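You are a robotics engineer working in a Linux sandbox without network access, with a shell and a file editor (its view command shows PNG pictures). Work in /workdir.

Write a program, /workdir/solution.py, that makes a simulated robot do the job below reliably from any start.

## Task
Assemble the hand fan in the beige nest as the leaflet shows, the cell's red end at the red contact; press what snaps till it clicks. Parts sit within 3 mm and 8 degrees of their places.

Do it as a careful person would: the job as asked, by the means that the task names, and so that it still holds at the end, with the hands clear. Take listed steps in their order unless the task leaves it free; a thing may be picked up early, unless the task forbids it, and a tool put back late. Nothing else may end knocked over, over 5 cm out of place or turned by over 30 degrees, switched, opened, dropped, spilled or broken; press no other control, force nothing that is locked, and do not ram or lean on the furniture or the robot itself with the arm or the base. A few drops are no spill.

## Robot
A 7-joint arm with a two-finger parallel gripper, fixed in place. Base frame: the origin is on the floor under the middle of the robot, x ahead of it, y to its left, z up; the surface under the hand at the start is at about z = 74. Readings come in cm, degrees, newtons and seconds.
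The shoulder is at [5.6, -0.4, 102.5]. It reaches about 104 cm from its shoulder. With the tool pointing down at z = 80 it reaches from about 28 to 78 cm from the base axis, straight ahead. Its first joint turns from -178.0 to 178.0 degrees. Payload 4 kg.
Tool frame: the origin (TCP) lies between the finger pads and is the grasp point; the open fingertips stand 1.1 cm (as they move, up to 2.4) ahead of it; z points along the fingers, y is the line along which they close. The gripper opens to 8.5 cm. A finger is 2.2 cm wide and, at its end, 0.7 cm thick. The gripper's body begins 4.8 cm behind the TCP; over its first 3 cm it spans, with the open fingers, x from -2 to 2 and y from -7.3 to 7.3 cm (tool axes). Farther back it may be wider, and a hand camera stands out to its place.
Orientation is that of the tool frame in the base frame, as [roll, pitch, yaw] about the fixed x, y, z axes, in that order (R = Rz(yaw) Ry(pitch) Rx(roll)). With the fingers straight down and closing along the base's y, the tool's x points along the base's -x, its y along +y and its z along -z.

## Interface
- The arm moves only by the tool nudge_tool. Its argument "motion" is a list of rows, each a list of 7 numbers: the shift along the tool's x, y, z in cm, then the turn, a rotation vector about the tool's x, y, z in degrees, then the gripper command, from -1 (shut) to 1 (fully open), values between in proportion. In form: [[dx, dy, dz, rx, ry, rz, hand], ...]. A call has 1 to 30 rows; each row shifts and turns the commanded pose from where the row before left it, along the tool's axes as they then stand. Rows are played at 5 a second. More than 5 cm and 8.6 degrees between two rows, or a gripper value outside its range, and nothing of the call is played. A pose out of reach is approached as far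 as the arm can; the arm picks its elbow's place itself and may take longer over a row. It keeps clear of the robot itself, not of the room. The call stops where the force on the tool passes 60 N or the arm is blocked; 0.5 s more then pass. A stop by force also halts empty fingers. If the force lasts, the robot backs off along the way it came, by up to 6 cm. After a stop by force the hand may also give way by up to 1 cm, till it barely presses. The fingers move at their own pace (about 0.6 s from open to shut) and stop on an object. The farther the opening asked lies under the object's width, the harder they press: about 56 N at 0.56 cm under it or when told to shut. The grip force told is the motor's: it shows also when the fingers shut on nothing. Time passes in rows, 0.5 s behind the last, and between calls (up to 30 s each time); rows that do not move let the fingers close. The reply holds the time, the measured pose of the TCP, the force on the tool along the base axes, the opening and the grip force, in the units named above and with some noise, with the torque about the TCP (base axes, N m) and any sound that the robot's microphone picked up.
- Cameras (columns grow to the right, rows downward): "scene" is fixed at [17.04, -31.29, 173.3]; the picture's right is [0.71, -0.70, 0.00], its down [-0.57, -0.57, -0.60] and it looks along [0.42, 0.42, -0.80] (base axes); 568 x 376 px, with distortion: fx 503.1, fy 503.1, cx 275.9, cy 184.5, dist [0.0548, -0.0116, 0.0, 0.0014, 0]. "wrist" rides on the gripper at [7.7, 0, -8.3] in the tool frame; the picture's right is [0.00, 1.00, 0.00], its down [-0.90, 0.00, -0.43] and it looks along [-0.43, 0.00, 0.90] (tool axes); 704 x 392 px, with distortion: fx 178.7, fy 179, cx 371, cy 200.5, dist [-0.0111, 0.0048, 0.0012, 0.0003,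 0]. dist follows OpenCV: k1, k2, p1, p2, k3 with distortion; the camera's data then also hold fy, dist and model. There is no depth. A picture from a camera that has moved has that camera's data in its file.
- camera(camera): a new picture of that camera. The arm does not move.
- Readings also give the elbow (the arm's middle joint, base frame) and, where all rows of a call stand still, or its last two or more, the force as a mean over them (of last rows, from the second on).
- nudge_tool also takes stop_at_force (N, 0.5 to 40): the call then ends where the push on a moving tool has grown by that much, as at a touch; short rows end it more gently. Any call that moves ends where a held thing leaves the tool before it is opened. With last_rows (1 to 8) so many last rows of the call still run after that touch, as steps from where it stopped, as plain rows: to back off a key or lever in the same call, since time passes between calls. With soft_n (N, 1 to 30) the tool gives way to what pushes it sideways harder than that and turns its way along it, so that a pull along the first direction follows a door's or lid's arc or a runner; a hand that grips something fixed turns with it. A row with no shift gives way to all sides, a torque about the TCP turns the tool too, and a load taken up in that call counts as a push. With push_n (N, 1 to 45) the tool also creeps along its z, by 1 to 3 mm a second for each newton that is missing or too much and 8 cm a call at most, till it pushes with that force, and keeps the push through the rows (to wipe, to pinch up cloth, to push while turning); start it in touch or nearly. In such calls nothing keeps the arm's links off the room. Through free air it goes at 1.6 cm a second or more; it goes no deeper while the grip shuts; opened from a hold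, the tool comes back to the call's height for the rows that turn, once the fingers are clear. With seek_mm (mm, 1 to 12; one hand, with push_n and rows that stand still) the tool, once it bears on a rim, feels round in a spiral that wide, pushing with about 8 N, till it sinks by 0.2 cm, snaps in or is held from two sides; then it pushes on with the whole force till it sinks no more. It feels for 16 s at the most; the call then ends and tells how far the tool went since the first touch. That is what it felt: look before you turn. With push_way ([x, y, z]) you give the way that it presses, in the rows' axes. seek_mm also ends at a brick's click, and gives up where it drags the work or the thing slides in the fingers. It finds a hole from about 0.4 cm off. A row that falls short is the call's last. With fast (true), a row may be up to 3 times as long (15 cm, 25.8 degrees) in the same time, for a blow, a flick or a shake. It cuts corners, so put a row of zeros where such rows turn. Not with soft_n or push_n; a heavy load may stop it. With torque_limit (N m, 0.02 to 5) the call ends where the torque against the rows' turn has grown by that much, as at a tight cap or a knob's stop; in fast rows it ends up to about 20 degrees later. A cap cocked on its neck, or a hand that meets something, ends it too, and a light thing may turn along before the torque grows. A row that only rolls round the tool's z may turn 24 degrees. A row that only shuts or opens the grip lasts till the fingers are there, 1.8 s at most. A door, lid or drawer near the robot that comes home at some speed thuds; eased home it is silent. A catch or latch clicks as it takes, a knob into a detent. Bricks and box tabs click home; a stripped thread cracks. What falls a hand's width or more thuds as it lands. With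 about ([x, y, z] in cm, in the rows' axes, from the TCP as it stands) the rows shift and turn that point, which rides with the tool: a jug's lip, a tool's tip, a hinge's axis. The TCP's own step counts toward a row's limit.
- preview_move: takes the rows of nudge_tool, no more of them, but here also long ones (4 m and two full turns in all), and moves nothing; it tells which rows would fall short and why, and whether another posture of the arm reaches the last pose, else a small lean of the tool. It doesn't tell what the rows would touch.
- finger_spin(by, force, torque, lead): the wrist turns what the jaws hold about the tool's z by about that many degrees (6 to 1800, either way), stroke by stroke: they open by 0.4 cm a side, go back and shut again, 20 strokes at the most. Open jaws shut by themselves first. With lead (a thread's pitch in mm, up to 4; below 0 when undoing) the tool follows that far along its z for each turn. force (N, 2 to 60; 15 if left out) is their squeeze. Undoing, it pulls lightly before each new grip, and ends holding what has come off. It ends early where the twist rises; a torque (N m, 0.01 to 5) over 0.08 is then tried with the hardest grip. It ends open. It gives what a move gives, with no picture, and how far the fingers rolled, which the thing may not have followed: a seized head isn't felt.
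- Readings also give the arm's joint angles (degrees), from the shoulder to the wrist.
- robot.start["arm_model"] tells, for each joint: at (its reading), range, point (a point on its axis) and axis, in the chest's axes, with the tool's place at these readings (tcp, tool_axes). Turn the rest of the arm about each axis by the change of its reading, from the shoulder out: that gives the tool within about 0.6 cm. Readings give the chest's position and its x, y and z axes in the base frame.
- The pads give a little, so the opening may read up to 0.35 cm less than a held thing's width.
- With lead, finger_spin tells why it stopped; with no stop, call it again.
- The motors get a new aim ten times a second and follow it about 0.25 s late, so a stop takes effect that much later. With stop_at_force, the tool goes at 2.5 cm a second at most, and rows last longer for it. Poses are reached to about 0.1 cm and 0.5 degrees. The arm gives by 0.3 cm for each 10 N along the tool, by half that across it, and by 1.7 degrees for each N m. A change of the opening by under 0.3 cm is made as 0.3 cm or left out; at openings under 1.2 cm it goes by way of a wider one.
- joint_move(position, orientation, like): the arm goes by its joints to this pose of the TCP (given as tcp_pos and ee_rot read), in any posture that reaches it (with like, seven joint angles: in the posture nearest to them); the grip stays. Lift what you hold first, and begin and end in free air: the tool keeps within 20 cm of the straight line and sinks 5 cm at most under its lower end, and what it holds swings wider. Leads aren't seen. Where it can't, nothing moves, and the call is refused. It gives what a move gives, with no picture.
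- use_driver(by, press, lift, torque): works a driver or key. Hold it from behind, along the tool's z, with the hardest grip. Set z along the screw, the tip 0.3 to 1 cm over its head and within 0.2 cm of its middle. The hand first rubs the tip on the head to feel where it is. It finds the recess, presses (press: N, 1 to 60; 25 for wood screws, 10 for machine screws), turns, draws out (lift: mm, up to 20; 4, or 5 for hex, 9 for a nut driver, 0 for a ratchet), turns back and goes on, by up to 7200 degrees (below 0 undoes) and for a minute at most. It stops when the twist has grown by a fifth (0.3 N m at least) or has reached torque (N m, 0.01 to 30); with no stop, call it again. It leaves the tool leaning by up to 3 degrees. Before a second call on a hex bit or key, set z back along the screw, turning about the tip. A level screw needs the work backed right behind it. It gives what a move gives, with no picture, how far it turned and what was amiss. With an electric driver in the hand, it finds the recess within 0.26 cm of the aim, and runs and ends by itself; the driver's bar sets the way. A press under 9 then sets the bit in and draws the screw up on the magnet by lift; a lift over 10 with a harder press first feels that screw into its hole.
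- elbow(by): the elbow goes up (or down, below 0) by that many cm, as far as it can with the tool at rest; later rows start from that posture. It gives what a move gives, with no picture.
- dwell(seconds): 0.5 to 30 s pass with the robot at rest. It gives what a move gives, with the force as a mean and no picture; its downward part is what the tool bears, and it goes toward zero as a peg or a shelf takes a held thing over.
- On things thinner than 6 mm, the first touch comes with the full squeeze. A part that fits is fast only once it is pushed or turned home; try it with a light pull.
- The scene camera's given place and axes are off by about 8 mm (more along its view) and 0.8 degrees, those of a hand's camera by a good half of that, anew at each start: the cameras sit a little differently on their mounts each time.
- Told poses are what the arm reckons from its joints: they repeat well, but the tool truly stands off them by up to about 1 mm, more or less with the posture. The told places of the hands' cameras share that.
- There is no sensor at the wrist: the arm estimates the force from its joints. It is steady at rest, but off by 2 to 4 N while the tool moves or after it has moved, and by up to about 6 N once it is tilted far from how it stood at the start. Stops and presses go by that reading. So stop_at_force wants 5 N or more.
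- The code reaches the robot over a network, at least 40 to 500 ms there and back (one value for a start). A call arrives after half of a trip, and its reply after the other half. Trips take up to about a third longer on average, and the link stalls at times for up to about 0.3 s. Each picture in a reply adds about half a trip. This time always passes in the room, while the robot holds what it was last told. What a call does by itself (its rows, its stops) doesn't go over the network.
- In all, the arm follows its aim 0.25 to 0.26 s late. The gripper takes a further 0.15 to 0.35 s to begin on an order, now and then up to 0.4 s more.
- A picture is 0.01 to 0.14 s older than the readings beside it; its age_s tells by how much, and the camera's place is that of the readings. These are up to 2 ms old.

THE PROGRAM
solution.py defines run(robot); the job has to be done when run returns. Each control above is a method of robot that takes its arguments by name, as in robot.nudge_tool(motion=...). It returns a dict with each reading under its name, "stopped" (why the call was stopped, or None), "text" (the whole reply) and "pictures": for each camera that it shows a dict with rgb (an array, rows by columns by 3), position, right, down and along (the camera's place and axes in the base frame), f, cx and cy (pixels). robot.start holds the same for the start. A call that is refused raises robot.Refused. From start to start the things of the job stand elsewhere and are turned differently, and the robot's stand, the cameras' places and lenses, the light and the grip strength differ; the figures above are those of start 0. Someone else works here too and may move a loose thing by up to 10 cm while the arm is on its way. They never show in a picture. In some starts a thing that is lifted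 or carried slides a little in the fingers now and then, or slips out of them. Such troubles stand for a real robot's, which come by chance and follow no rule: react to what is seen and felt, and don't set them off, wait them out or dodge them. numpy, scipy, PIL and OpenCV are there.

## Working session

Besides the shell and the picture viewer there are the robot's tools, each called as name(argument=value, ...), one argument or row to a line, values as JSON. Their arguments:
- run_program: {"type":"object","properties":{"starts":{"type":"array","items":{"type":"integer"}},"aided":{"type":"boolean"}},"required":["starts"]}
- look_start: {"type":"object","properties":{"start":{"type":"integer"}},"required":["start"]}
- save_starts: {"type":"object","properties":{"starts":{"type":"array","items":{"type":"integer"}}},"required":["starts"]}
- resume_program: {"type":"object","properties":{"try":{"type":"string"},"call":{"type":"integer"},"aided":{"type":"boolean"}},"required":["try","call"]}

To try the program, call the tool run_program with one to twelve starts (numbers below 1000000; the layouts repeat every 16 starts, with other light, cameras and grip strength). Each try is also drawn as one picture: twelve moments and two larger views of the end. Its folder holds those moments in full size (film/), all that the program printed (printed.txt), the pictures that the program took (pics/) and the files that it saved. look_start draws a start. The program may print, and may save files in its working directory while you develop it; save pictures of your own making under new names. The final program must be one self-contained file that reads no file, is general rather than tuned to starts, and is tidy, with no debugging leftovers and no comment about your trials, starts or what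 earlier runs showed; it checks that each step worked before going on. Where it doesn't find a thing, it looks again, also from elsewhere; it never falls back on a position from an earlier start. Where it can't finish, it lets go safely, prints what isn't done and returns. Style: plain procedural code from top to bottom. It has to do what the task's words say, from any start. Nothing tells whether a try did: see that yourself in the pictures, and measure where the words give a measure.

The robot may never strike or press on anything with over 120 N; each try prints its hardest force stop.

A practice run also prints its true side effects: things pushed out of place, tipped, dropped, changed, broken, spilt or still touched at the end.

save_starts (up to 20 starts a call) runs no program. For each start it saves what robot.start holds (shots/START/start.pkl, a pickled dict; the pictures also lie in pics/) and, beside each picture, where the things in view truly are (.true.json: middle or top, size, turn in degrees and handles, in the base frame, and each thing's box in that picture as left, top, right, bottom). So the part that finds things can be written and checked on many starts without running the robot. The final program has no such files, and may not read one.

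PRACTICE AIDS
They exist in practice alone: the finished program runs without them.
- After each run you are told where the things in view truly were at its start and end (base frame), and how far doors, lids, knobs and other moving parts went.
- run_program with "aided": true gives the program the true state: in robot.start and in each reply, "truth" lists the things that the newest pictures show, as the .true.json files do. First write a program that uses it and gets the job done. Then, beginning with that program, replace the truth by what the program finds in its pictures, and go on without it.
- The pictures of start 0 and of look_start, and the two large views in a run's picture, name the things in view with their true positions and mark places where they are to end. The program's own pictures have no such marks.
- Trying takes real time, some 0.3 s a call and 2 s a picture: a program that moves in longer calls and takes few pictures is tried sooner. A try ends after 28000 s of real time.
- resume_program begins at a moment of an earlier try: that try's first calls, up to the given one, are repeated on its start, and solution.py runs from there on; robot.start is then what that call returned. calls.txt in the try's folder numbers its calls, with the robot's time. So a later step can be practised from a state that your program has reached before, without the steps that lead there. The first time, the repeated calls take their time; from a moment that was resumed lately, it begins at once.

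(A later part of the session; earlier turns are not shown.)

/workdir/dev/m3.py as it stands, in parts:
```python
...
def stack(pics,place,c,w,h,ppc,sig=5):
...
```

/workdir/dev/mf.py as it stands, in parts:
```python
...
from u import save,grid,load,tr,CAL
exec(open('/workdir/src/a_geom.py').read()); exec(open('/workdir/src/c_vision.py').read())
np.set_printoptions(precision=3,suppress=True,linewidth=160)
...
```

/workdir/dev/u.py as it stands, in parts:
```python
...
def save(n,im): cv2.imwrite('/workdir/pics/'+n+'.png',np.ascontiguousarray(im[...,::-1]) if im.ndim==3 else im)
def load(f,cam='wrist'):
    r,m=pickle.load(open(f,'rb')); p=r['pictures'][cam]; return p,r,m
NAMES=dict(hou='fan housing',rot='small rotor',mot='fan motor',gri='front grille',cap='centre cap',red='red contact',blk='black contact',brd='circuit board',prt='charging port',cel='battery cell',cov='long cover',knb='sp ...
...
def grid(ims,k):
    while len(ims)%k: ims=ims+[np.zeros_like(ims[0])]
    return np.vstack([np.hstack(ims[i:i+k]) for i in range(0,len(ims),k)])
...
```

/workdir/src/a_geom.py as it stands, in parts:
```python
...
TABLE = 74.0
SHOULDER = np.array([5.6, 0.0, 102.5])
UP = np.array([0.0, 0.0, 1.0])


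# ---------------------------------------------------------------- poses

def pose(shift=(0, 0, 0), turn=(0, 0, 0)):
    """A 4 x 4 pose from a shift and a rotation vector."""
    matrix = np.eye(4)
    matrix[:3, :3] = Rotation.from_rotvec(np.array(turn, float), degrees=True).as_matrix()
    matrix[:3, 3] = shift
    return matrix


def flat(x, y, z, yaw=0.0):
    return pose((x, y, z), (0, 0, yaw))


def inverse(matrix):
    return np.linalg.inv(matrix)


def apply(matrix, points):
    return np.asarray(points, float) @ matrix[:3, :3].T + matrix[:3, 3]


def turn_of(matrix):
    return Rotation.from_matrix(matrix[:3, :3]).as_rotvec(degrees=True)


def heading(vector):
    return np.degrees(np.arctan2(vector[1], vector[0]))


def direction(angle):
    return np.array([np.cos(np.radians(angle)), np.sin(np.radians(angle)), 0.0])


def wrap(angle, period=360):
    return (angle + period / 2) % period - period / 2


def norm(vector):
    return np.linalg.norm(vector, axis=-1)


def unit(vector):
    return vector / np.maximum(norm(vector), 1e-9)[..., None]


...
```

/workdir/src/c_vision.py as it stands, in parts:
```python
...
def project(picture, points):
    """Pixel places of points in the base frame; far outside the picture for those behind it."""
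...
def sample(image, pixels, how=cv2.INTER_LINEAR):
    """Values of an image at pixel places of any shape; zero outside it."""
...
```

View /workdir/pics/t.png

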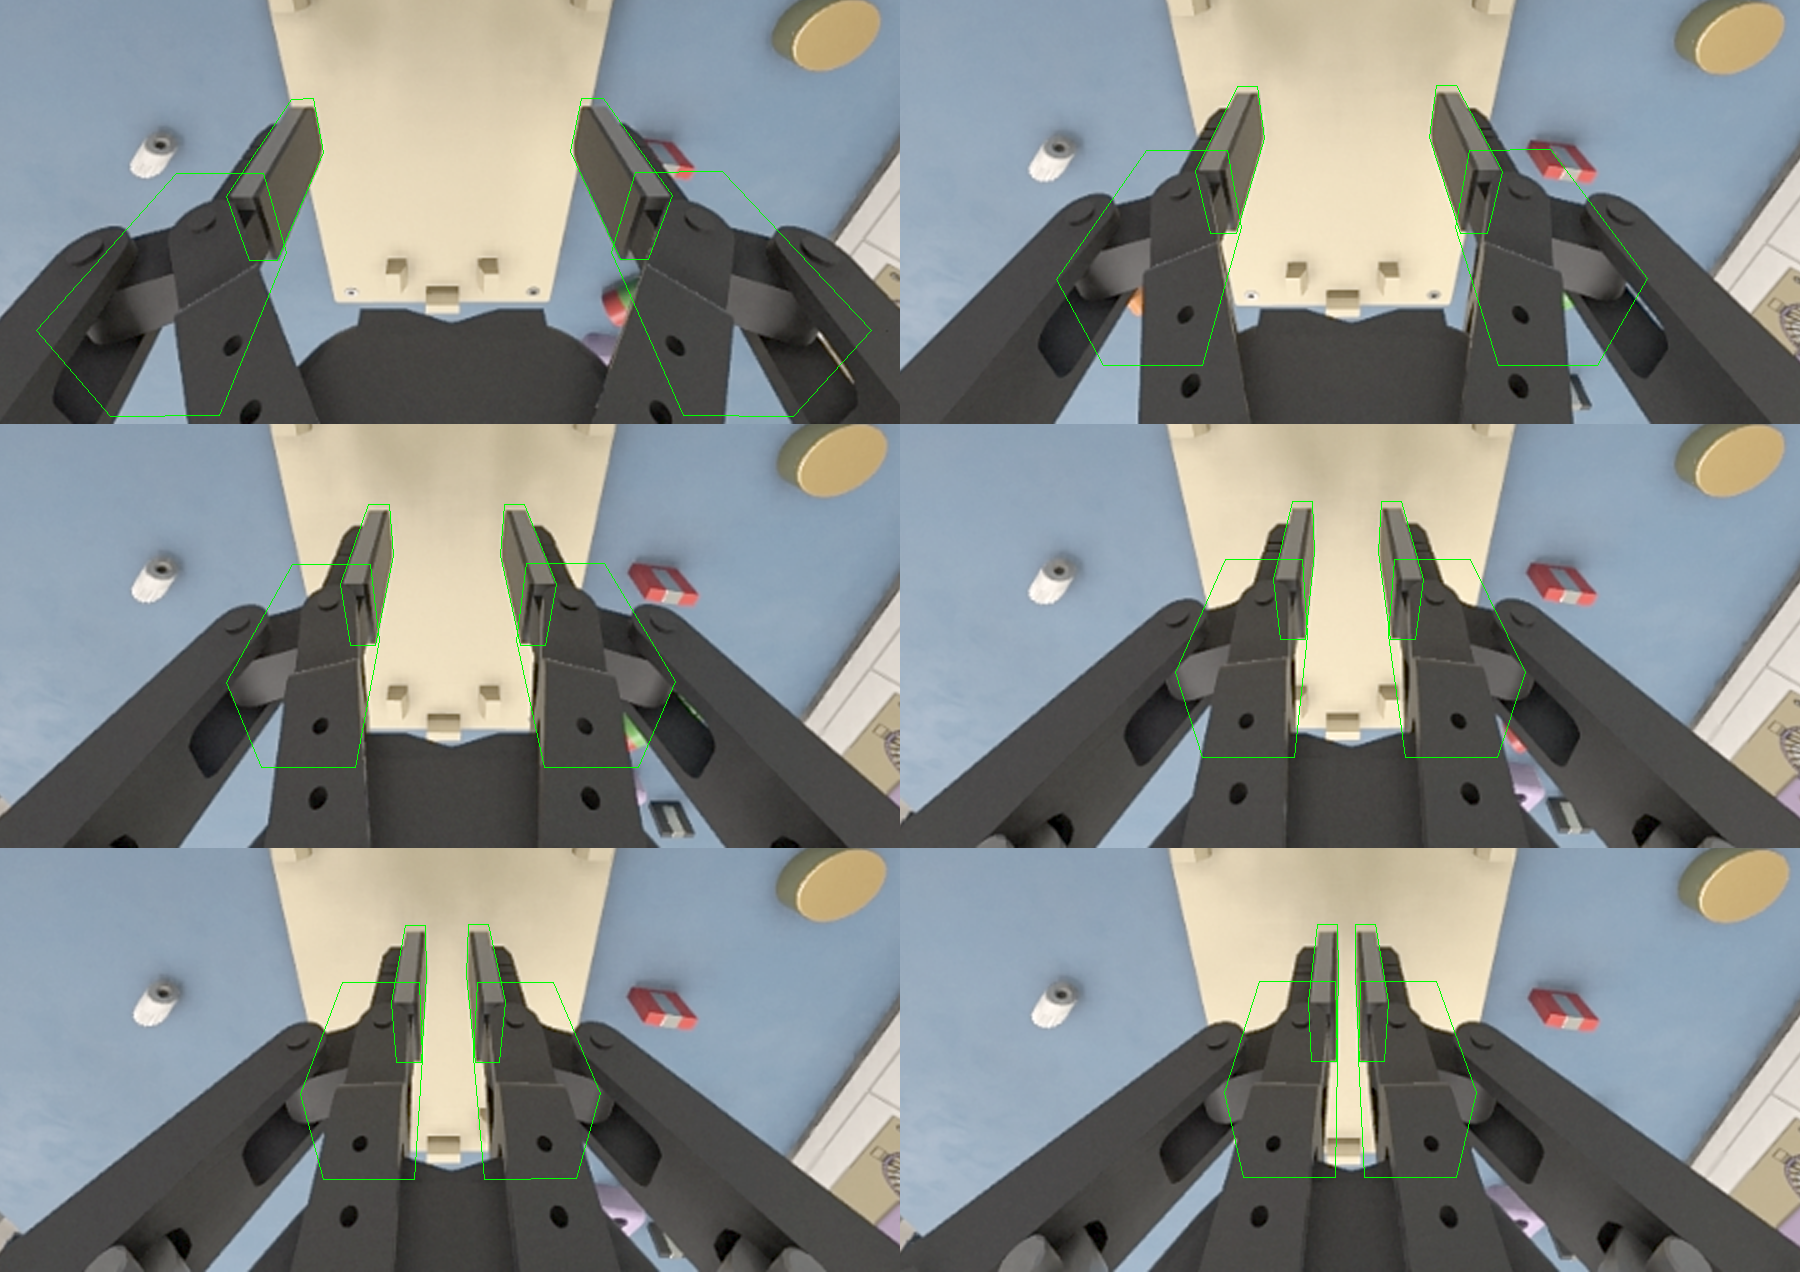

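```bash
cd /workdir && cat > src/d_arm.py <<'EOF'
# ---------------------------------------------------------------- the arm

def note(reply):
    """Keep the newest readings."""
    now["reply"], now["width"] = reply, reply["gripper_width"]
    now["tool"] = pose(np.array(reply["tcp_pos"]) + now["bias"])
    now["tool"][:3, :3] = Rotation.from_euler("xyz", reply["ee_rot"], degrees=True).as_matrix()
    return reply


def hand(point, yaw, lean=(0, 0)):
    """A tool pose: fingers down, camera towards yaw, then the fingers leaning towards x and y."""
    return pose(point, (lean[1], -lean[0], 0)) @ flat(0, 0, 0, yaw) @ pose(turn=(180, 0, 0))


def yaw_and_lean(tool):
    lean = np.degrees(np.arccos(np.clip(-tool[2, 2], -1, 1))) * unit(tool[:2, 2])
    return heading((pose(turn=(-lean[1], lean[0], 0)) @ tool)[:3, 0]), lean


def bearing(point):
    return heading(point[:2] - SHOULDER[:2])


def tip_length(width):
    """How far the fingertips stand ahead of the TCP at an opening."""
    return 2.4 - 1.35 * (max(width, 0) / 8.5) ** 2.2


def play(way, rest=1, **options):
    """Move the tool along poses, the first of which is where it stands."""
    grip = float(np.clip(now["opening"] / 4.25 - 1, -1, 1))
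    steps = [inverse(before) @ after for before, after in zip(way, way[1:])] + [np.eye(4)] * rest
    rows = [[*map(float, step[:3, 3]), *map(float, turn_of(step)), grip] for step in steps]
    for first in range(0, len(rows), 30):
        if note(now["robot"].nudge_tool(motion=rows[first:first + 30], **options))["stopped"]:
            break
    return now["reply"]


def route(targets, stride=4.5):
    """Poses in short steps from the tool through the targets; the wrist never winds up."""
    joints = now["reply"]["joint angles"]
    yaw, lean = yaw_and_lean(now["tool"])
    wound = joints[0] + joints[6]
    here = np.r_[now["tool"][:3, 3], wound + wrap(yaw - wound), lean]
    way = [now["tool"]]
    for target in targets:
        yaw, lean = yaw_and_lean(target)
        ahead = bearing(target[:3, 3])
        there = np.r_[target[:3, 3], ahead + wrap(yaw - ahead), lean]
        count = int(np.ceil(max(norm(there[:3] - here[:3]) / stride, norm(there[3:] - here[3:]) / 7.5, 1)))
        way += [hand(point[:3], point[3], point[4:]) for point in np.linspace(here, there, count + 1)[1:]]
        here = there
    return way


def move(*targets):
    """Go through the targets in free air; tells whether the tool arrived."""
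    reply = play(route(targets))
    return not reply["stopped"] and norm(now["tool"][:3, 3] - targets[-1][:3, 3]) < 1


def set_opening(opening):
    now["opening"] = opening
    play([], rest=3)


def raise_elbow():
    if abs(now["reply"]["joint angles"][2]) > 30:
        note(now["robot"].elbow(by=20))


def finger_mask(picture):
    """Where the picture shows the room and not the hand."""
    rows, columns = picture["image"].shape[:2]
    covered = np.zeros((rows, columns), np.uint8)
    half, tip = picture["width"] / 2, tip_length(picture["width"])
    pad = [(1.1, half + y, tip + z) for y, z in ((0, -0.1), (0.7, -0.1), (1.3, -1.9), (1.5, -3.8), (0, -3.8))]
    links = [(1.6, half - 0.2, tip - 4), (1.6, half + 3.4, tip - 3.7), (2, half + 5.5, -7.5), (2, 0, -7.5)]
    palm = [(2, -4.5, -5), (2, 4.5, -5), (4, -4.5, -8), (4, 4.5, -8)]
    for corners in (pad, links, palm):
        for side in (-1, 1):
            points = np.vstack([np.multiply(corners, (face, side, 1)) for face in (-1, 1)])
            pixels = project(picture, apply(picture["tool"], points))
            cv2.fillConvexPoly(covered, cv2.convexHull(np.round(pixels[pixels[:, 0] > -999]).astype(np.int32)), 1)
    clear = 1 - cv2.dilate(covered, np.ones((3, 3), np.uint8))
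    return cv2.erode(clear, np.ones((3, 3), np.uint8), borderValue=0)


def told_pose(shot):
    told = pose(shot["position"])
    told[:3, :3] = Rotation.from_matrix(np.stack([shot["right"], shot["down"], shot["along"]], axis=1)).as_matrix()
    return told


def place_picture(picture):
    """Give a picture its true pose, by what is known of the camera's mount."""
    picture["pose"] = picture["told"] @ now["correction"]
    picture["tool"] = picture["told"] @ inverse(now["mount"])
    picture["clear"] = finger_mask(picture)
    return picture


def snap():
    shot = now["robot"].camera(camera="wrist")["pictures"]["wrist"]
    picture = {key: shot[key] for key in ("f", "fy", "cx", "cy", "dist")}
    picture.update(told=told_pose(shot), width=now["width"], reading=pose(-now["bias"]) @ now["tool"],
                   image=cv2.GaussianBlur(shot["rgb"].astype(np.float32), (0, 0), 0.6))
    return place_picture(picture)


def wake(robot):
    now.clear()
    now.update(robot=robot, bias=np.zeros(3), correction=np.eye(4), opening=8.5)
    note(robot.start)
    now["mount"] = inverse(now["tool"]) @ told_pose(robot.start["pictures"]["wrist"])


EOF
python3 - <<'EOF'
s=open('/workdir/src/a_geom.py').read()
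s=s.replace('UP = np.array([0.0, 0.0, 1.0])\n','UP = np.array([0.0, 0.0, 1.0])\n\nnow = {}  # the robot, its newest readings and what is known of the things\n')
open('/workdir/src/a_geom.py','w').write(s)
EOF
cat > dev/hooks.py <<'EOF'
# ---- dev hooks
import pickle as _pk, time as _time
np.set_printoptions(precision=3, suppress=True, linewidth=170)
_dev = {"n": 0, "truth": {}}
_snap = snap
class _Spy:
    def __init__(s, r): s.r = r; s.start = r.start; s.Refused = r.Refused; s.keep(r.start)
    def keep(s, o):
        for t in o.get("truth") or []: _dev["truth"][t["name"]] = t
        if "wrist" in (o.get("pictures") or {}): _dev["rgb"] = o["pictures"]["wrist"]["rgb"]
    def __getattr__(s, k):
        def f(**kw):
            o = getattr(s.r, k)(**kw); s.keep(o); _dev["calls"] = _dev.get("calls", 0) + 1
            if k != "camera":
                with open("replies.txt", "a") as h: h.write(f"#{_dev['calls']} {k} { {a: (b if a != 'motion' else len(b)) for a, b in kw.items()} }\n{o['text']}\n")
            return o
        return f
def snap():
    p = _snap(); _dev["n"] += 1; p["n"] = _dev["n"]
    q = {k: v for k, v in p.items() if k not in ("image", "clear")}; q["rgb"] = _dev["rgb"]; q["truth"] = dict(_dev["truth"])
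    q["now"] = {k: v for k, v in now.items() if k not in ("robot", "reply", "survey")}; q["call"] = _dev["calls"]
    _pk.dump(q, open(f"p{_dev['n']:03d}.pkl", "wb"))
    return p
def log(*a):
    with open("log.txt", "a") as h: print(f"[c{_dev.get('calls', 0)} p{_dev['n']}]", *a, file=h)
_wake = wake
def wake(robot): _wake(_Spy(robot))
EOF
cat > dev/e2.py <<'EOF'
def run(robot):
    wake(robot)
    side = np.sign(now["tool"][1, 3]) or 1
    first = True
    pics = []
    for az, r, lean in ((35, 42, 0), (35, 60, 25), (0, 60, 25), (-35, 60, 25), (-35, 42, 0), (0, 42, 0)):
        d = direction(az * side)
        move(hand((*(SHOULDER + r * d)[:2], TABLE + 19), az * side, lean * d[:2])); raise_elbow()
        pics.append(snap())
    p = pics[-1]
    gx, gy = np.meshgrid(np.arange(40, 70, .2), np.arange(-30, 35, .2)); X = np.dstack([gx, gy, gx * 0 + 75.2])
    im = sample(p["image"], project(p, X)); m = (im[..., 0] - im[..., 2] > 20).astype(np.uint8)
    m = cv2.morphologyEx(m, cv2.MORPH_OPEN, np.ones((21, 21), np.uint8))
    (cx, cy), wh, an = cv2.minAreaRect(max(cv2.findContours(m, 0, 1)[0], key=cv2.contourArea))
    c = np.array([40 + .2 * cx, -30 + .2 * cy, 75.2]); print(c, wh, an)
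    for yaw, lean, dist in ((0, 0, 15), (0, 30, 24), (60, 10, 20), (120, -10, 22), (90, 25, 25), (-90, 25, 25), (-120, -10, 22), (-60, 10, 20)):
        t = hand((0, 0, 0), yaw, -lean * direction(yaw + 180)[:2])
        cam = t @ now["mount"]
        ray = cam[:3, :3] @ unit(np.array([0, -0.3, 1.0]))
        move(pose(c - dist * ray - cam[:3, 3]) @ t); raise_elbow(); snap()
EOF
cat > mk.sh <<'EOF'
#!/bin/bash
# mk.sh [dev files...]: build solution.py
cd /workdir; cat src/*.py "$@" > solution.py; python3 -m py_compile solution.py
EOF
chmod +x mk.sh; ./mk.sh dev/hooks.py dev/e2.py
```

```text
(no output)
```

run_program(
  starts=[0,10],
  aided=true,
)

```text
start 0: the program ran to its end; ended at 53 s after 32 calls; force stops 0; side effects: none; picture: runs/009_start0/film.png
truly, at the start (base frame, cm): fan housing middle [54.1, 38.3, 75.5], turned 161.0 degrees; circuit board middle [40.1, -7.4, 74.9], turned 159.0 degrees; red contact middle [78.0, 2.2, 74.9], turned -122.0 degrees; black contact middle [72.0, -5.1, 74.9], turned 113.0 degrees; battery cell middle [67.1, -16.3, 74.9], turned -55.0 degrees; charging port middle [73.1, 15.2, 75.0], turned 93.0 degrees; fan motor middle [69.7, -0.1, 75.2], turned 57.0 degrees; small rotor middle [74.6, 23.3, 74.8], turned -70.0 degrees; front grille middle [76.0, 58.2, 75.0], turned -169.0 degrees; centre cap middle [47.1, 14.0, 74.6], turned 163.0 degrees; long cover middle [78.7, -21.4, 74.8], turned -37.0 degrees; speed knob middle [77.9, 6.6, 74.7], turned 117.0 degrees; power key middle [55.5, 1.0, 74.6], turned -135.0 degrees
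truly, at the end (base frame, cm): fan housing middle [54.1, 38.3, 75.5], turned 161.0 degrees; circuit board middle [40.1, -7.4, 74.9], turned 159.0 degrees; red contact middle [78.0, 2.2, 74.9], turned -122.0 degrees; black contact middle [72.0, -5.1, 74.9], turned 113.0 degrees; battery cell middle [67.1, -16.3, 74.9], turned -55.0 degrees; charging port middle [73.1, 15.2, 75.0], turned 93.0 degrees; fan motor middle [69.7, -0.1, 75.2], turned 57.0 degrees; small rotor middle [74.6, 23.3, 74.8], turned -70.0 degrees; front grille middle [76.0, 58.2, 75.0], turned -169.0 degrees; centre cap middle [47.1, 14.0, 74.6], turned 163.0 degrees; long cover middle [78.7, -21.4, 74.8], turned -37.0 degrees; speed knob middle [77.9, 6.6, 74.7], turned 117.0 degrees; power key middle [55.5, 1.0, 74.6], turned -135.0 degrees; leaflet middle [91.7, 16.0, 87.3], turned -90.0 degrees
[58.4 16.3 75.2] (137.0, 66.0) 90.0

start 10: the program ran to its end; ended at 59 s after 32 calls; force stops 0; side effects: none; picture: runs/009_start10/film.png
truly, at the start (base frame, cm): fan housing middle [43.4, 28.6, 75.5], turned 84.0 degrees; circuit board middle [70.1, -34.7, 74.9], turned 172.0 degrees; red contact middle [71.8, -12.2, 74.9], turned -45.0 degrees; black contact middle [62.7, -11.5, 74.9], turned -148.0 degrees; battery cell middle [59.2, -41.9, 74.9], turned 95.0 degrees; charging port middle [40.4, -20.5, 75.0], turned 41.0 degrees; fan motor middle [63.3, -30.6, 75.2], turned 73.0 degrees; small rotor middle [56.0, 13.4, 74.8], turned -80.0 degrees; front grille middle [87.7, 15.6, 75.0], turned -82.0 degrees; centre cap middle [71.0, 16.4, 74.6], turned -31.0 degrees; long cover middle [43.1, -38.1, 74.8], turned -67.0 degrees; speed knob middle [68.5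, -28.2, 74.7], turned -115.0 degrees; power key middle [67.6, -3.1, 74.6], turned 12.0 degrees
truly, at the end (base frame, cm): fan housing middle [43.4, 28.6, 75.5], turned 84.0 degrees; circuit board middle [70.1, -34.7, 74.9], turned 172.0 degrees; red contact middle [71.8, -12.2, 74.9], turned -45.0 degrees; black contact middle [62.7, -11.5, 74.9], turned -148.0 degrees; battery cell middle [59.2, -41.9, 74.9], turned 95.0 degrees; charging port middle [40.4, -20.5, 75.0], turned 41.0 degrees; fan motor middle [63.3, -30.6, 75.2], turned 73.0 degrees; small rotor middle [56.0, 13.4, 74.8], turned -80.0 degrees; front grille middle [87.7, 15.6, 75.0], turned -82.0 degrees; centre cap middle [71.0, 16.4, 74.6], turned -31.0 degrees; long cover middle [43.1, -38.1, 74.8], turned -67.0 degrees; speed knob middle [68.5, -28.2, 74.7], turned -115.0 degrees; power key middle [67.6, -3.1, 74.6], turned 12.0 degrees; leaflet middle [85.2, -13.3, 87.3], turned -93.0 degrees
[53.8 -8.9 75.2] (134.99996948242188, 65.99998474121094) 90.0
```

```bash
cd /workdir && cat > dev/w.py <<'EOF'
"""offline helpers on top of src"""
import sys,os,glob,pickle,time; sys.path.insert(0,'/workdir/dev')
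from u import save,grid,NAMES
for _f in sorted(glob.glob('/workdir/src/*.py')): exec(compile(open(_f).read(),_f,'exec'))
np.set_printoptions(precision=3,suppress=True,linewidth=170)
def lp(run,n,state=True):
    q=pickle.load(open(glob.glob(f'/workdir/runs/{run}/p{n:03d}.pkl')[0],'rb'))
    if state: now.clear(); now.update(q['now'])
    q['image']=cv2.GaussianBlur(q['rgb'].astype(np.float32),(0,0),0.6)
    return place_picture(q)
def masked(p):
    im=p['rgb'].copy(); c=cv2.findContours(p['clear'],cv2.RETR_LIST,1)[0]; cv2.drawContours(im,c,-1,(0,255,0),1); return im
EOF
cd dev && python3 -c "
from w import *
save('t',grid([masked(lp('009_start0',n)) for n in (1,2,3,4,5,6,7,8,9,10,11,14)],3))"; head -40 /workdir/runs/009_start0/replies.txt
```

```text
#1 nudge_tool {'motion': 21}
time_s: 4.8
tcp_pos: [39.99, 24.07, 93.01]
ee_rot: [-179.9, -0.2, 35.0]
contact_force: [0.4, -1.6, 0.7]
ft_torque: [0.11, 0.04, 0.16]
gripper_width: 8.53
grip_force: 0.0
joint angles: [7.6, 27.0, -39.1, 101.4, 19.6, 58.4, -19.1]
elbow: [24.6, 1.81, 140.2]
joints allow a turn about the tool's z of: [240.0, -240.0]
chest position: [-0.01, 0.0, 102.46]
chest axes: [[1.0, 0.0, 0.0], [0.0, 1.0, 0.0], [0.0, 0.0, 1.0]]
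#2 elbow {'by': 20}
time_s: 7.1
tcp_pos: [40.02, 24.15, 92.96]
ee_rot: [-179.9, -0.2, 35.1]
contact_force: [2.0, 0.1, 1.1]
ft_torque: [-0.12, 0.25, 0.17]
gripper_width: 8.53
grip_force: 0.1
joint angles: [36.6, 21.7, 2.1, 102.4, -1.1, 55.8, 1.0]
elbow: [18.79, 8.91, 141.61]
out of reach, approached as far as the arm can: row 1
chest position: [-0.01, 0.0, 102.46]
chest axes: [[1.0, 0.0, 0.0], [0.0, 1.0, 0.0], [0.0, 0.0, 1.0]]
#4 nudge_tool {'motion': 5}
time_s: 9.1
tcp_pos: [54.78, 34.31, 93.04]
ee_rot: [179.9, -24.8, 35.0]
contact_force: [1.4, 0.9, -2.2]
ft_torque: [-0.25, 0.01, 0.28]
gripper_width: 8.53
grip_force: 0.0
joint angles: [37.1, 29.6, 3.0, 95.1, -2.9, 30.5, 2.4]
elbow: [22.89, 12.11, 139.0]
joints allow a turn about the tool's z of: [220.0, -220.0]
chest position: [-0.01, 0.0, 102.46]
chest axes: [[1.0, 0.0, 0.0], [0.0, 1.0, 0.0], [0.0, 0.0, 1.0]]
#6 nudge_tool {'motion': 9}
```

View /workdir/pics/t.png

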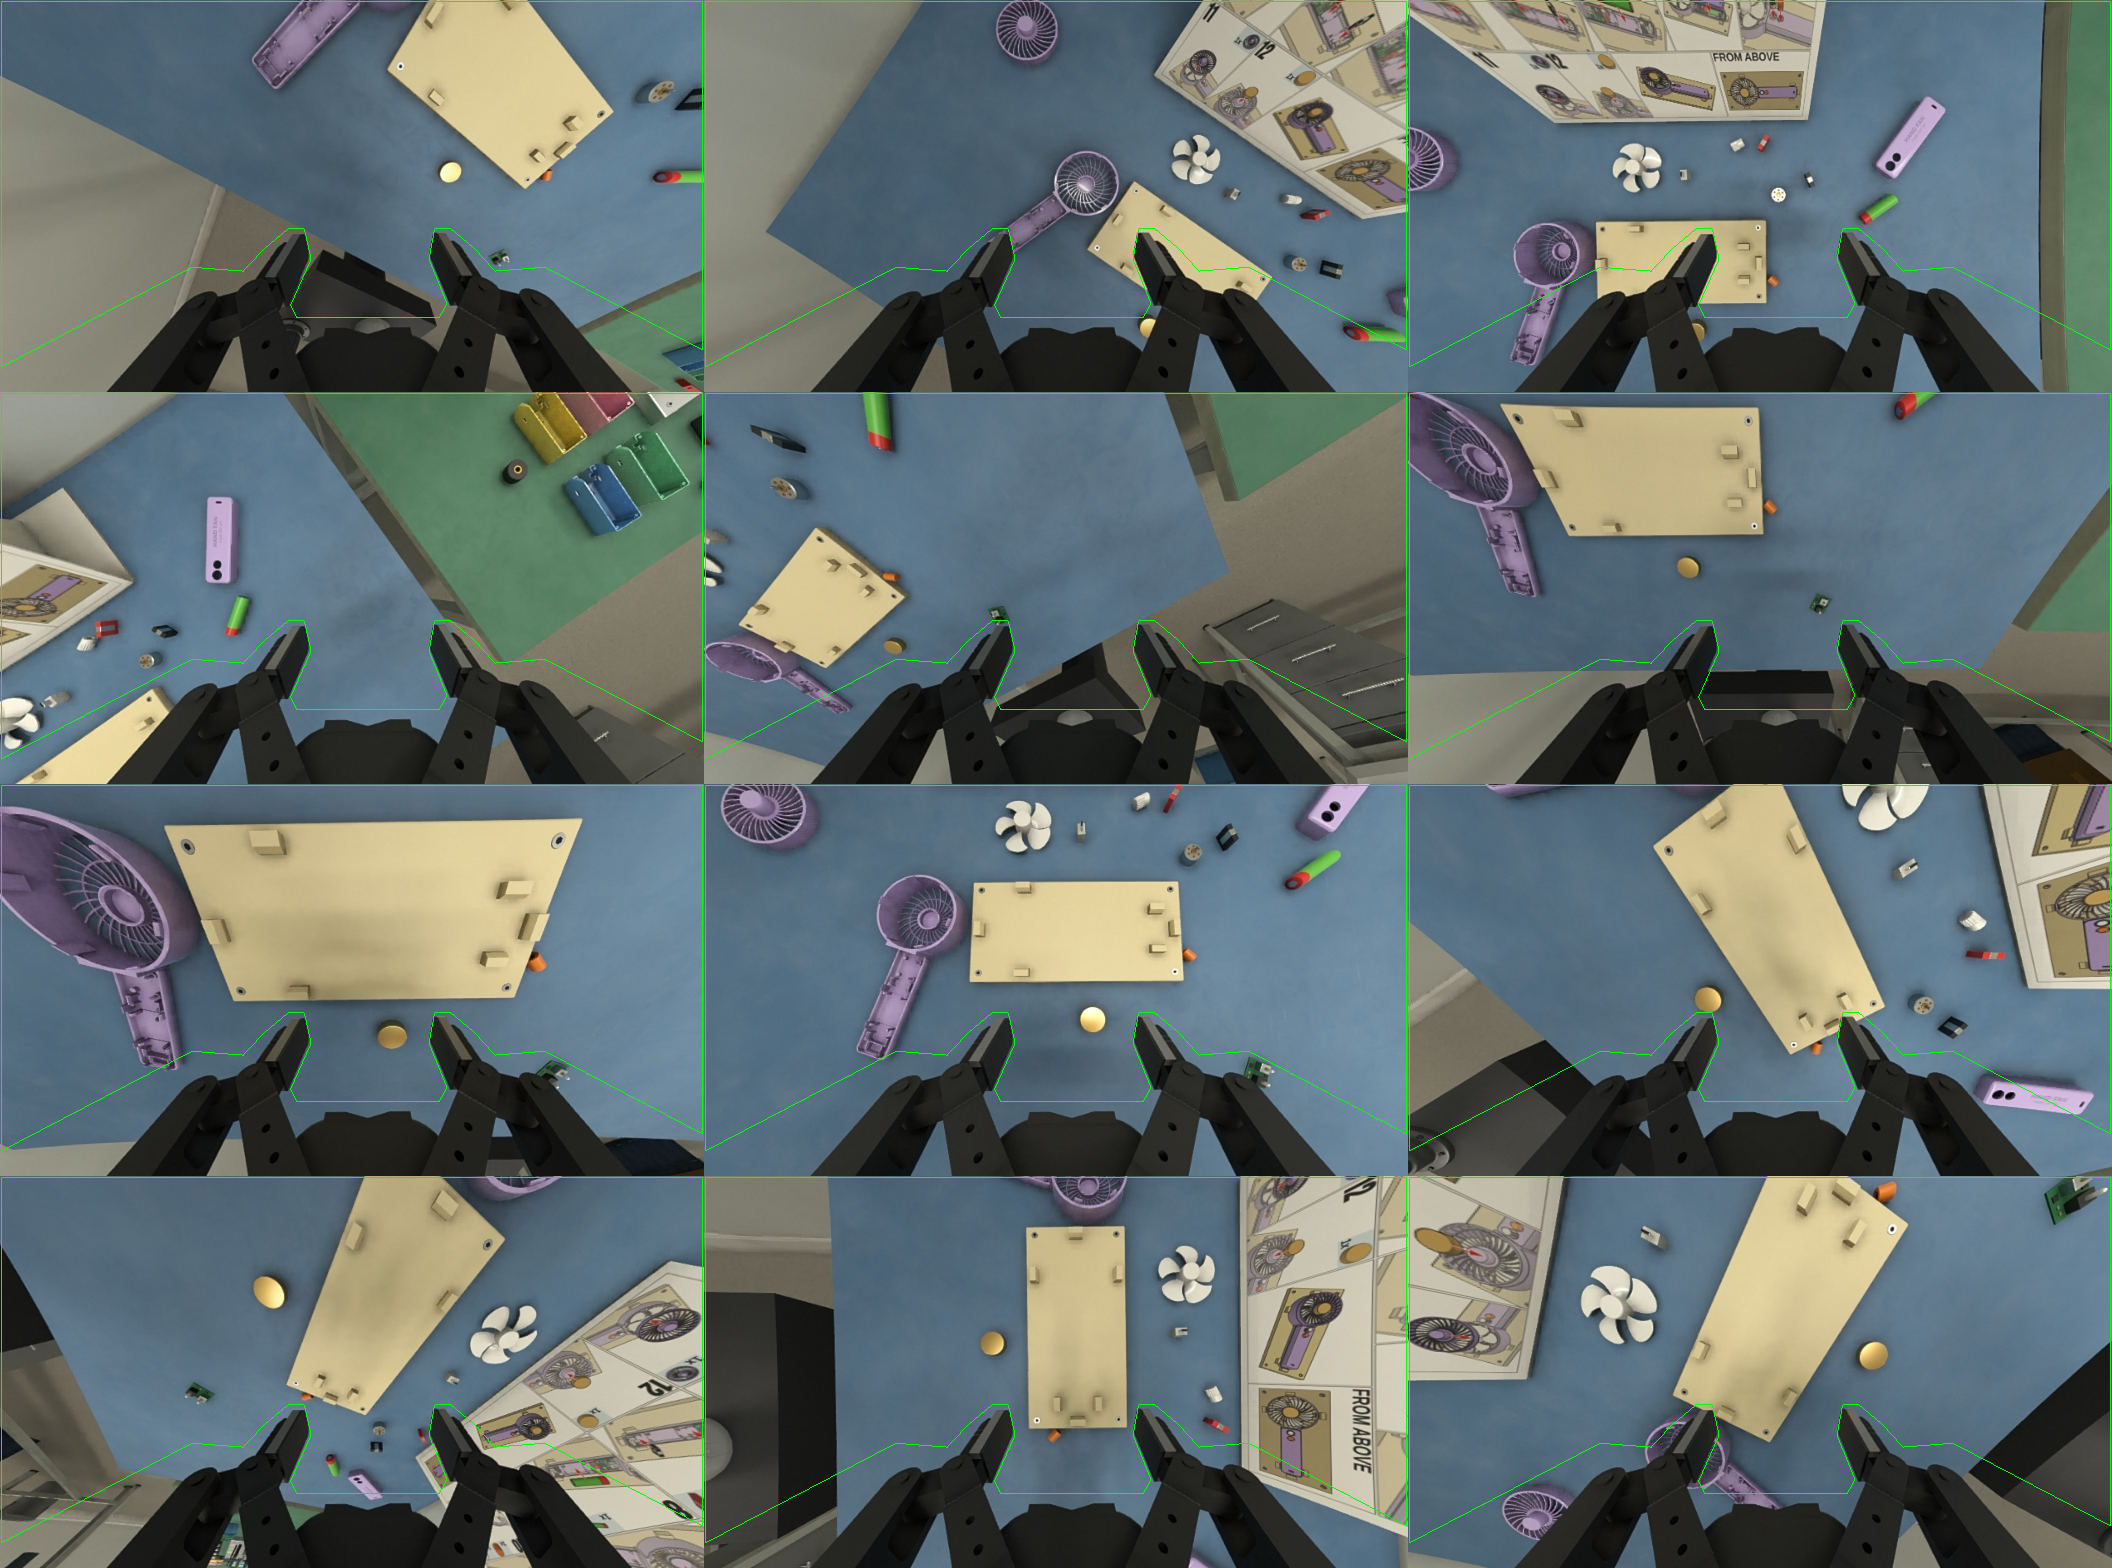

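```bash
cd /workdir && python3 - <<'EOF'
s=open('dev/e2.py').read()
s=s.replace("((35, 42, 0), (35, 60, 25), (0, 60, 25), (-35, 60, 25), (-35, 42, 0), (0, 42, 0))","((35, 40, 20), (35, 62, 25), (0, 60, 25), (-35, 62, 25), (-35, 40, 20), (0, 40, 20))")
s=s.replace("print(c, wh, an)","log(c, wh, an)")
s=s.replace("for yaw, lean, dist in ((0, 0, 15), (0, 30, 24), (60, 10, 20), (120, -10, 22), (90, 25, 25), (-90, 25, 25), (-120, -10, 22), (-60, 10, 20)):","for yaw, lean, dist in ((0, 30, 17), (0, -5, 17), (80, 10, 24), (140, 0, 20), (-80, 10, 24), (-140, 0, 20)):")
s=s.replace("[0, -0.3, 1.0]","[0, -0.2, 1.0]")
open('dev/e2.py','w').write(s)
s=open('src/d_arm.py').read()
s=s.replace("links = [(1.6, half - 0.2, tip - 4), (1.6, half + 3.4, tip - 3.7), (2, half + 5.5, -7.5), (2, 0, -7.5)]","links = [(1.6, half - 0.2, tip - 4), (1.5, half + 3.1, tip - 3.9), (1.6, 6.5, -7.5), (2, 0, -7.5)]")
open('src/d_arm.py','w').write(s)
EOF
./mk.sh dev/hooks.py dev/e2.py
```

```text
(no output)
```

run_program(
  starts=[16,17,18,19,20,21,22,23],
  aided=true,
)

```text
start 16: the program ran to its end; ended at 41 s after 27 calls; force stops 0; side effects: none; picture: runs/010_start16/film.png
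truly, at the start (base frame, cm): fan housing middle [54.1, 38.3, 75.5], turned 161.0 degrees; circuit board middle [40.1, -7.4, 74.9], turned 159.0 degrees; red contact middle [78.0, 2.3, 74.9], turned -122.0 degrees; black contact middle [72.0, -5.1, 74.9], turned 113.0 degrees; battery cell middle [67.1, -16.3, 74.9], turned -55.0 degrees; charging port middle [73.1, 15.2, 75.0], turned 93.0 degrees; fan motor middle [69.7, 0.0, 75.2], turned 57.0 degrees; small rotor middle [74.5, 23.4, 74.8], turned -69.0 degrees; front grille middle [76.0, 58.2, 75.0], turned -169.0 degrees; centre cap middle [47.1, 14.0, 74.6], turned 163.0 degrees; long cover middle [78.7, -21.4, 74.8], turned -37.0 degrees; speed knob middle [77.9, 6.6, 74.7], turned 117.0 degrees; power key middle [55.5, 1.0, 74.6], turned -135.0 degrees
truly, at the end (base frame, cm): fan housing middle [54.1, 38.3, 75.5], turned 161.0 degrees; circuit board middle [40.1, -7.4, 74.9], turned 159.0 degrees; red contact middle [78.0, 2.3, 74.9], turned -122.0 degrees; black contact middle [72.0, -5.1, 74.9], turned 113.0 degrees; battery cell middle [67.1, -16.3, 74.9], turned -55.0 degrees; charging port middle [73.1, 15.2, 75.0], turned 93.0 degrees; fan motor middle [69.7, 0.0, 75.2], turned 57.0 degrees; small rotor middle [74.5, 23.4, 74.8], turned -69.0 degrees; front grille middle [76.0, 58.2, 75.0], turned -169.0 degrees; centre cap middle [47.1, 14.0, 74.6], turned 163.0 degrees; long cover middle [78.7, -21.4, 74.8], turned -37.0 degrees; speed knob middle [77.9, 6.6, 74.7], turned 117.0 degrees; power key middle [55.5, 1.0, 74.6], turned -135.0 degrees; leaflet middle [91.7, 16.0, 87.3], turned -90.0 degrees

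start 17: the program ran to its end; ended at 41 s after 26 calls; force stops 0; side effects: none; picture: runs/010_start17/film.png
truly, at the start (base frame, cm): fan housing middle [39.1, 23.3, 75.5], turned 139.0 degrees; circuit board middle [74.0, -29.1, 74.9], turned 167.0 degrees; red contact middle [72.0, -8.4, 74.9], turned 37.0 degrees; black contact middle [68.5, -22.5, 74.9], turned 112.0 degrees; battery cell middle [69.7, -37.1, 74.9], turned 90.0 degrees; charging port middle [58.6, -40.0, 75.0], turned 50.0 degrees; fan motor middle [69.6, 24.7, 75.2], turned 29.0 degrees; small rotor middle [64.9, 13.2, 74.8], turned 162.0 degrees; front grille middle [81.4, 31.6, 75.0], turned -56.0 degrees; centre cap middle [64.0, -28.8, 74.6], turned -139.0 degrees; long cover middle [43.3, -30.9, 74.8], turned 114.0 degrees; speed knob middle [49.6, -48.4, 74.7], turned 92.0 degrees; power key middle [55.2, -22.6, 74.6], turned -118.0 degrees; leaflet middle [86.5, -2.7, 87.3], turned -90.0 degrees
truly, at the end (base frame, cm): fan housing middle [39.1, 23.3, 75.5], turned 139.0 degrees; circuit board middle [74.0, -29.1, 74.9], turned 167.0 degrees; red contact middle [72.0, -8.4, 74.9], turned 37.0 degrees; black contact middle [68.5, -22.5, 74.9], turned 112.0 degrees; battery cell middle [69.7, -37.1, 74.9], turned 90.0 degrees; charging port middle [58.6, -40.0, 75.0], turned 50.0 degrees; fan motor middle [69.6, 24.7, 75.2], turned 29.0 degrees; small rotor middle [64.9, 13.2, 74.8], turned 162.0 degrees; front grille middle [81.4, 31.6, 75.0], turned -56.0 degrees; centre cap middle [64.0, -28.8, 74.6], turned -139.0 degrees; long cover middle [43.3, -30.9, 74.8], turned 114.0 degrees; speed knob middle [49.6, -48.4, 74.7], turned 92.0 degrees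; power key middle [55.2, -22.6, 74.6], turned -118.0 degrees; leaflet middle [86.5, -2.7, 87.3], turned -90.0 degrees

start 18: the program ran to its end; ended at 45 s after 27 calls; force stops 0; side effects: none; picture: runs/010_start18/film.png
truly, at the start (base frame, cm): fan housing middle [48.5, 37.8, 75.5], turned -129.0 degrees; circuit board middle [66.4, -41.6, 74.9], turned -132.0 degrees; red contact middle [71.1, 2.4, 74.9], turned -5.0 degrees; black contact middle [56.9, -14.6, 74.9], turned -35.0 degrees; battery cell middle [64.8, -15.2, 74.9], turned 119.0 degrees; charging port middle [62.2, -35.1, 75.0], turned 147.0 degrees; fan motor middle [66.5, 5.8, 75.2], turned -58.0 degrees; small rotor middle [69.4, 21.7, 74.8], turned -102.0 degrees; front grille middle [82.0, 37.2, 75.0], turned -52.0 degrees; centre cap middle [56.5, 21.2, 74.6], turned 45.0 degrees; long cover middle [47.8, -29.2, 74.8], turned -80.0 degrees; speed knob middle [71.6, -1.8, 74.7], turned -159.0 degrees; power key middle [58.6, -45.7, 74.6], turned -75.0 degrees
truly, at the end (base frame, cm): fan housing middle [48.5, 37.8, 75.5], turned -129.0 degrees; circuit board middle [66.4, -41.6, 74.9], turned -132.0 degrees; red contact middle [71.1, 2.4, 74.9], turned -5.0 degrees; black contact middle [56.9, -14.6, 74.9], turned -35.0 degrees; battery cell middle [64.8, -15.2, 74.9], turned 119.0 degrees; charging port middle [62.2, -35.1, 75.0], turned 147.0 degrees; fan motor middle [66.5, 5.8, 75.2], turned -58.0 degrees; small rotor middle [69.4, 21.7, 74.8], turned -102.0 degrees; front grille middle [82.0, 37.2, 75.0], turned -52.0 degrees; centre cap middle [56.5, 21.2, 74.6], turned 45.0 degrees; long cover middle [47.8, -29.2, 74.8], turned -80.0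 degrees; speed knob middle [71.6, -1.8, 74.7], turned -159.0 degrees; power key middle [58.6, -45.7, 74.6], turned -75.0 degrees; leaflet middle [87.1, 0.5, 87.3], turned -90.0 degrees

start 19: the program ran to its end; ended at 55 s after 32 calls; force stops 0; side effects: none; picture: runs/010_start19/film.png
truly, at the start (base frame, cm): fan housing middle [49.4, 53.2, 75.5], turned 63.0 degrees; circuit board middle [69.0, 12.5, 74.9], turned 2.0 degrees; red contact middle [56.0, -5.4, 74.9], turned 7.0 degrees; black contact middle [67.5, 2.3, 74.9], turned 72.0 degrees; battery cell middle [51.5, -18.3, 74.9], turned -139.0 degrees; charging port middle [57.9, -24.9, 75.0], turned 66.0 degrees; fan motor middle [44.1, 20.2, 75.2], turned -38.0 degrees; small rotor middle [62.4, 29.4, 74.8], turned -32.0 degrees; front grille middle [71.1, 55.3, 75.0], turned 48.0 degrees; centre cap middle [65.6, -2.7, 74.6], turned -173.0 degrees; long cover middle [70.2, -20.8, 74.8], turned 102.0 degrees; speed knob middle [63.9, -32.1, 74.7], turned 1.0 degrees; power key middle [45.9, -17.7, 74.6], turned 29.0 degrees
truly, at the end (base frame, cm): fan housing middle [49.4, 53.2, 75.5], turned 63.0 degrees; circuit board middle [69.0, 12.5, 74.9], turned 2.0 degrees; red contact middle [56.0, -5.4, 74.9], turned 7.0 degrees; black contact middle [67.5, 2.3, 74.9], turned 72.0 degrees; battery cell middle [51.5, -18.3, 74.9], turned -139.0 degrees; charging port middle [57.9, -24.9, 75.0], turned 66.0 degrees; fan motor middle [44.1, 20.2, 75.2], turned -38.0 degrees; small rotor middle [62.4, 29.4, 74.8], turned -32.0 degrees; front grille middle [71.1, 55.3, 75.0], turned 48.0 degrees; centre cap middle [65.6, -2.7, 74.6], turned -173.0 degrees; long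 cover middle [70.2, -20.8, 74.8], turned 102.0 degrees; speed knob middle [63.9, -32.1, 74.7], turned 1.0 degrees; power key middle [45.9, -17.7, 74.6], turned 29.0 degrees; leaflet middle [86.7, 11.7, 87.3], turned -89.0 degrees

start 20: the program ran to its end; ended at 39 s after 27 calls; force stops 0; side effects: none; picture: runs/010_start20/film.png
truly, at the start (base frame, cm): fan housing middle [40.6, 25.6, 75.5], turned 6.0 degrees; circuit board middle [51.6, -34.1, 74.9], turned -124.0 degrees; red contact middle [63.3, 2.1, 74.9], turned -29.0 degrees; black contact middle [65.8, -6.6, 74.9], turned 48.0 degrees; battery cell middle [74.4, -34.0, 74.9], turned -143.0 degrees; charging port middle [58.3, -11.4, 75.0], turned 159.0 degrees; fan motor middle [66.0, 39.6, 75.2], turned 60.0 degrees; small rotor middle [66.2, 30.1, 74.8], turned 97.0 degrees; front grille middle [77.1, 52.1, 75.0], turned -19.0 degrees; centre cap middle [66.5, 12.0, 74.6], turned -82.0 degrees; long cover middle [53.6, -17.9, 74.8], turned 0.0 degrees; speed knob middle [43.0, -8.5, 74.7], turned 93.0 degrees; power key middle [45.1, -32.5, 74.6], turned 133.0 degrees
truly, at the end (base frame, cm): fan housing middle [40.6, 25.6, 75.5], turned 6.0 degrees; circuit board middle [51.6, -34.1, 74.9], turned -124.0 degrees; red contact middle [63.3, 2.1, 74.9], turned -29.0 degrees; black contact middle [65.8, -6.6, 74.9], turned 48.0 degrees; battery cell middle [74.4, -34.0, 74.9], turned -143.0 degrees; charging port middle [58.3, -11.4, 75.0], turned 159.0 degrees; fan motor middle [66.0, 39.6, 75.2], turned 60.0 degrees; small rotor middle [66.2, 30.1, 74.8], turned 97.0 degrees; front grille middle [77.1, 52.1, 75.0], turned -19.0 degrees; centre cap middle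 [66.5, 12.0, 74.6], turned -82.0 degrees; long cover middle [53.6, -17.9, 74.8], turned 0.0 degrees; speed knob middle [43.0, -8.5, 74.7], turned 93.0 degrees; power key middle [45.1, -32.5, 74.6], turned 133.0 degrees; leaflet middle [85.9, 7.7, 87.3], turned -86.0 degrees

start 21: the program ran to its end; ended at 53 s after 27 calls; force stops 0; side effects: none; picture: runs/010_start21/film.png
truly, at the start (base frame, cm): fan housing middle [64.7, 42.0, 75.5], turned -89.0 degrees; circuit board middle [58.4, -31.8, 74.9], turned 39.0 degrees; red contact middle [71.5, -3.5, 74.9], turned -59.0 degrees; black contact middle [72.6, -16.0, 74.9], turned 1.0 degrees; battery cell middle [63.9, -10.4, 74.9], turned -165.0 degrees; charging port middle [81.8, -17.0, 75.0], turned -49.0 degrees; fan motor middle [49.6, 10.1, 75.2], turned -80.0 degrees; small rotor middle [49.5, 39.7, 74.8], turned 156.0 degrees; front grille middle [81.1, 49.1, 75.0], turned 129.0 degrees; centre cap middle [73.9, 23.7, 74.6], turned 69.0 degrees; long cover middle [51.6, -13.3, 74.8], turned 70.0 degrees; speed knob middle [43.6, -21.7, 74.7], turned -15.0 degrees; power key middle [45.8, 1.3, 74.6], turned -88.0 degrees
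truly, at the end (base frame, cm): fan housing middle [64.7, 42.0, 75.5], turned -89.0 degrees; circuit board middle [58.4, -31.8, 74.9], turned 39.0 degrees; red contact middle [71.5, -3.5, 74.9], turned -59.0 degrees; black contact middle [72.6, -16.0, 74.9], turned 1.0 degrees; battery cell middle [63.9, -10.4, 74.9], turned -165.0 degrees; charging port middle [81.8, -17.0, 75.0], turned -49.0 degrees; fan motor middle [49.6, 10.1, 75.2], turned -80.0 degrees; small rotor middle [49.5, 39.7, 74.8], turned 156.0 degrees; front grille middle [81.1, 49.1, 75.0], turned 129.0 degrees; centre cap middle [73.9, 23.7, 74.6], turned 69.0 degrees; long cover middle [51.6, -13.3, 74.8], turned 70.0 degrees; speed knob middle [43.6, -21.7, 74.7], turned -15.0 degrees; power key middle [45.8, 1.3, 74.6], turned -88.0 degrees; leaflet middle [91.8, 8.3, 87.3], turned -92.0 degrees

start 22: the program ran to its end; ended at 41 s after 28 calls; force stops 0; side effects: none; picture: runs/010_start22/film.png
truly, at the start (base frame, cm): fan housing middle [37.7, 24.4, 75.5], turned 128.0 degrees; circuit board middle [44.0, -36.0, 74.9], turned 112.0 degrees; red contact middle [62.9, -9.6, 74.9], turned 88.0 degrees; black contact middle [65.3, -5.3, 74.9], turned 113.0 degrees; battery cell middle [71.5, -17.9, 74.9], turned -21.0 degrees; charging port middle [51.1, -23.0, 75.0], turned -38.0 degrees; fan motor middle [60.4, 39.5, 75.2], turned 38.0 degrees; small rotor middle [63.1, 24.7, 74.8], turned 43.0 degrees; front grille middle [71.0, 52.9, 75.0], turned -19.0 degrees; centre cap middle [53.3, -12.5, 74.6], turned -85.0 degrees; long cover middle [41.3, -3.1, 74.8], turned -60.0 degrees; speed knob middle [43.7, -13.8, 74.7], turned -25.0 degrees; power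 key middle [41.0, -24.4, 74.6], turned 107.0 degrees
truly, at the end (base frame, cm): fan housing middle [37.7, 24.4, 75.5], turned 128.0 degrees; circuit board middle [44.0, -36.0, 74.9], turned 112.0 degrees; red contact middle [62.9, -9.6, 74.9], turned 88.0 degrees; black contact middle [65.3, -5.3, 74.9], turned 113.0 degrees; battery cell middle [71.5, -17.9, 74.9], turned -21.0 degrees; charging port middle [51.1, -23.0, 75.0], turned -38.0 degrees; fan motor middle [60.4, 39.5, 75.2], turned 38.0 degrees; small rotor middle [63.1, 24.7, 74.8], turned 43.0 degrees; front grille middle [71.0, 52.9, 75.0], turned -19.0 degrees; centre cap middle [53.3, -12.5, 74.6], turned -85.0 degrees; long cover middle [41.3, -3.1, 74.8], turned -60.0 degrees; speed knob middle [43.7, -13.8, 74.7], turned -25.0 degrees; power key middle [41.0, -24.4, 74.6], turned 107.0 degrees; leaflet middle [86.7, 6.0, 87.3], turned -90.0 degrees

start 23: the program ran to its end; ended at 43 s after 29 calls; force stops 0; side effects: none; picture: runs/010_start23/film.png
truly, at the start (base frame, cm): fan housing middle [39.7, 8.2, 75.5], turned -140.0 degrees; circuit board middle [76.6, -49.1, 74.9], turned -116.0 degrees; red contact middle [64.5, -11.1, 74.9], turned -99.0 degrees; black contact middle [71.2, -34.6, 74.9], turned 89.0 degrees; battery cell middle [67.1, -22.2, 74.9], turned 43.0 degrees; charging port middle [48.3, -32.0, 75.0], turned 138.0 degrees; fan motor middle [70.2, 2.1, 75.2], turned -103.0 degrees; small rotor middle [67.6, 15.8, 74.8], turned -117.0 degrees; front grille middle [59.3, 31.2, 75.0], turned -104.0 degrees; centre cap middle [70.1, -4.6, 74.6], turned 108.0 degrees; long cover middle [64.3, -35.9, 74.8], turned -107.0 degrees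; speed knob middle [39.3, -11.2, 74.7], turned -130.0 degrees; power key middle [40.6, -23.1, 74.6], turned 99.0 degrees
truly, at the end (base frame, cm): fan housing middle [39.7, 8.2, 75.5], turned -140.0 degrees; circuit board middle [76.6, -49.1, 74.9], turned -116.0 degrees; red contact middle [64.5, -11.1, 74.9], turned -99.0 degrees; black contact middle [71.2, -34.6, 74.9], turned 89.0 degrees; battery cell middle [67.1, -22.2, 74.9], turned 43.0 degrees; charging port middle [48.3, -32.0, 75.0], turned 138.0 degrees; fan motor middle [70.2, 2.1, 75.2], turned -103.0 degrees; small rotor middle [67.6, 15.8, 74.8], turned -117.0 degrees; front grille middle [59.3, 31.2, 75.0], turned -104.0 degrees; centre cap middle [70.1, -4.6, 74.6], turned 108.0 degrees; long cover middle [64.3, -35.9, 74.8], turned -107.0 degrees; speed knob middle [39.3, -11.2, 74.7], turned -130.0 degrees; power key middle [40.6, -23.1, 74.6], turned 99.0 degrees; leaflet middle [86.7, -9.0, 87.3], turned -90.0 degrees
```

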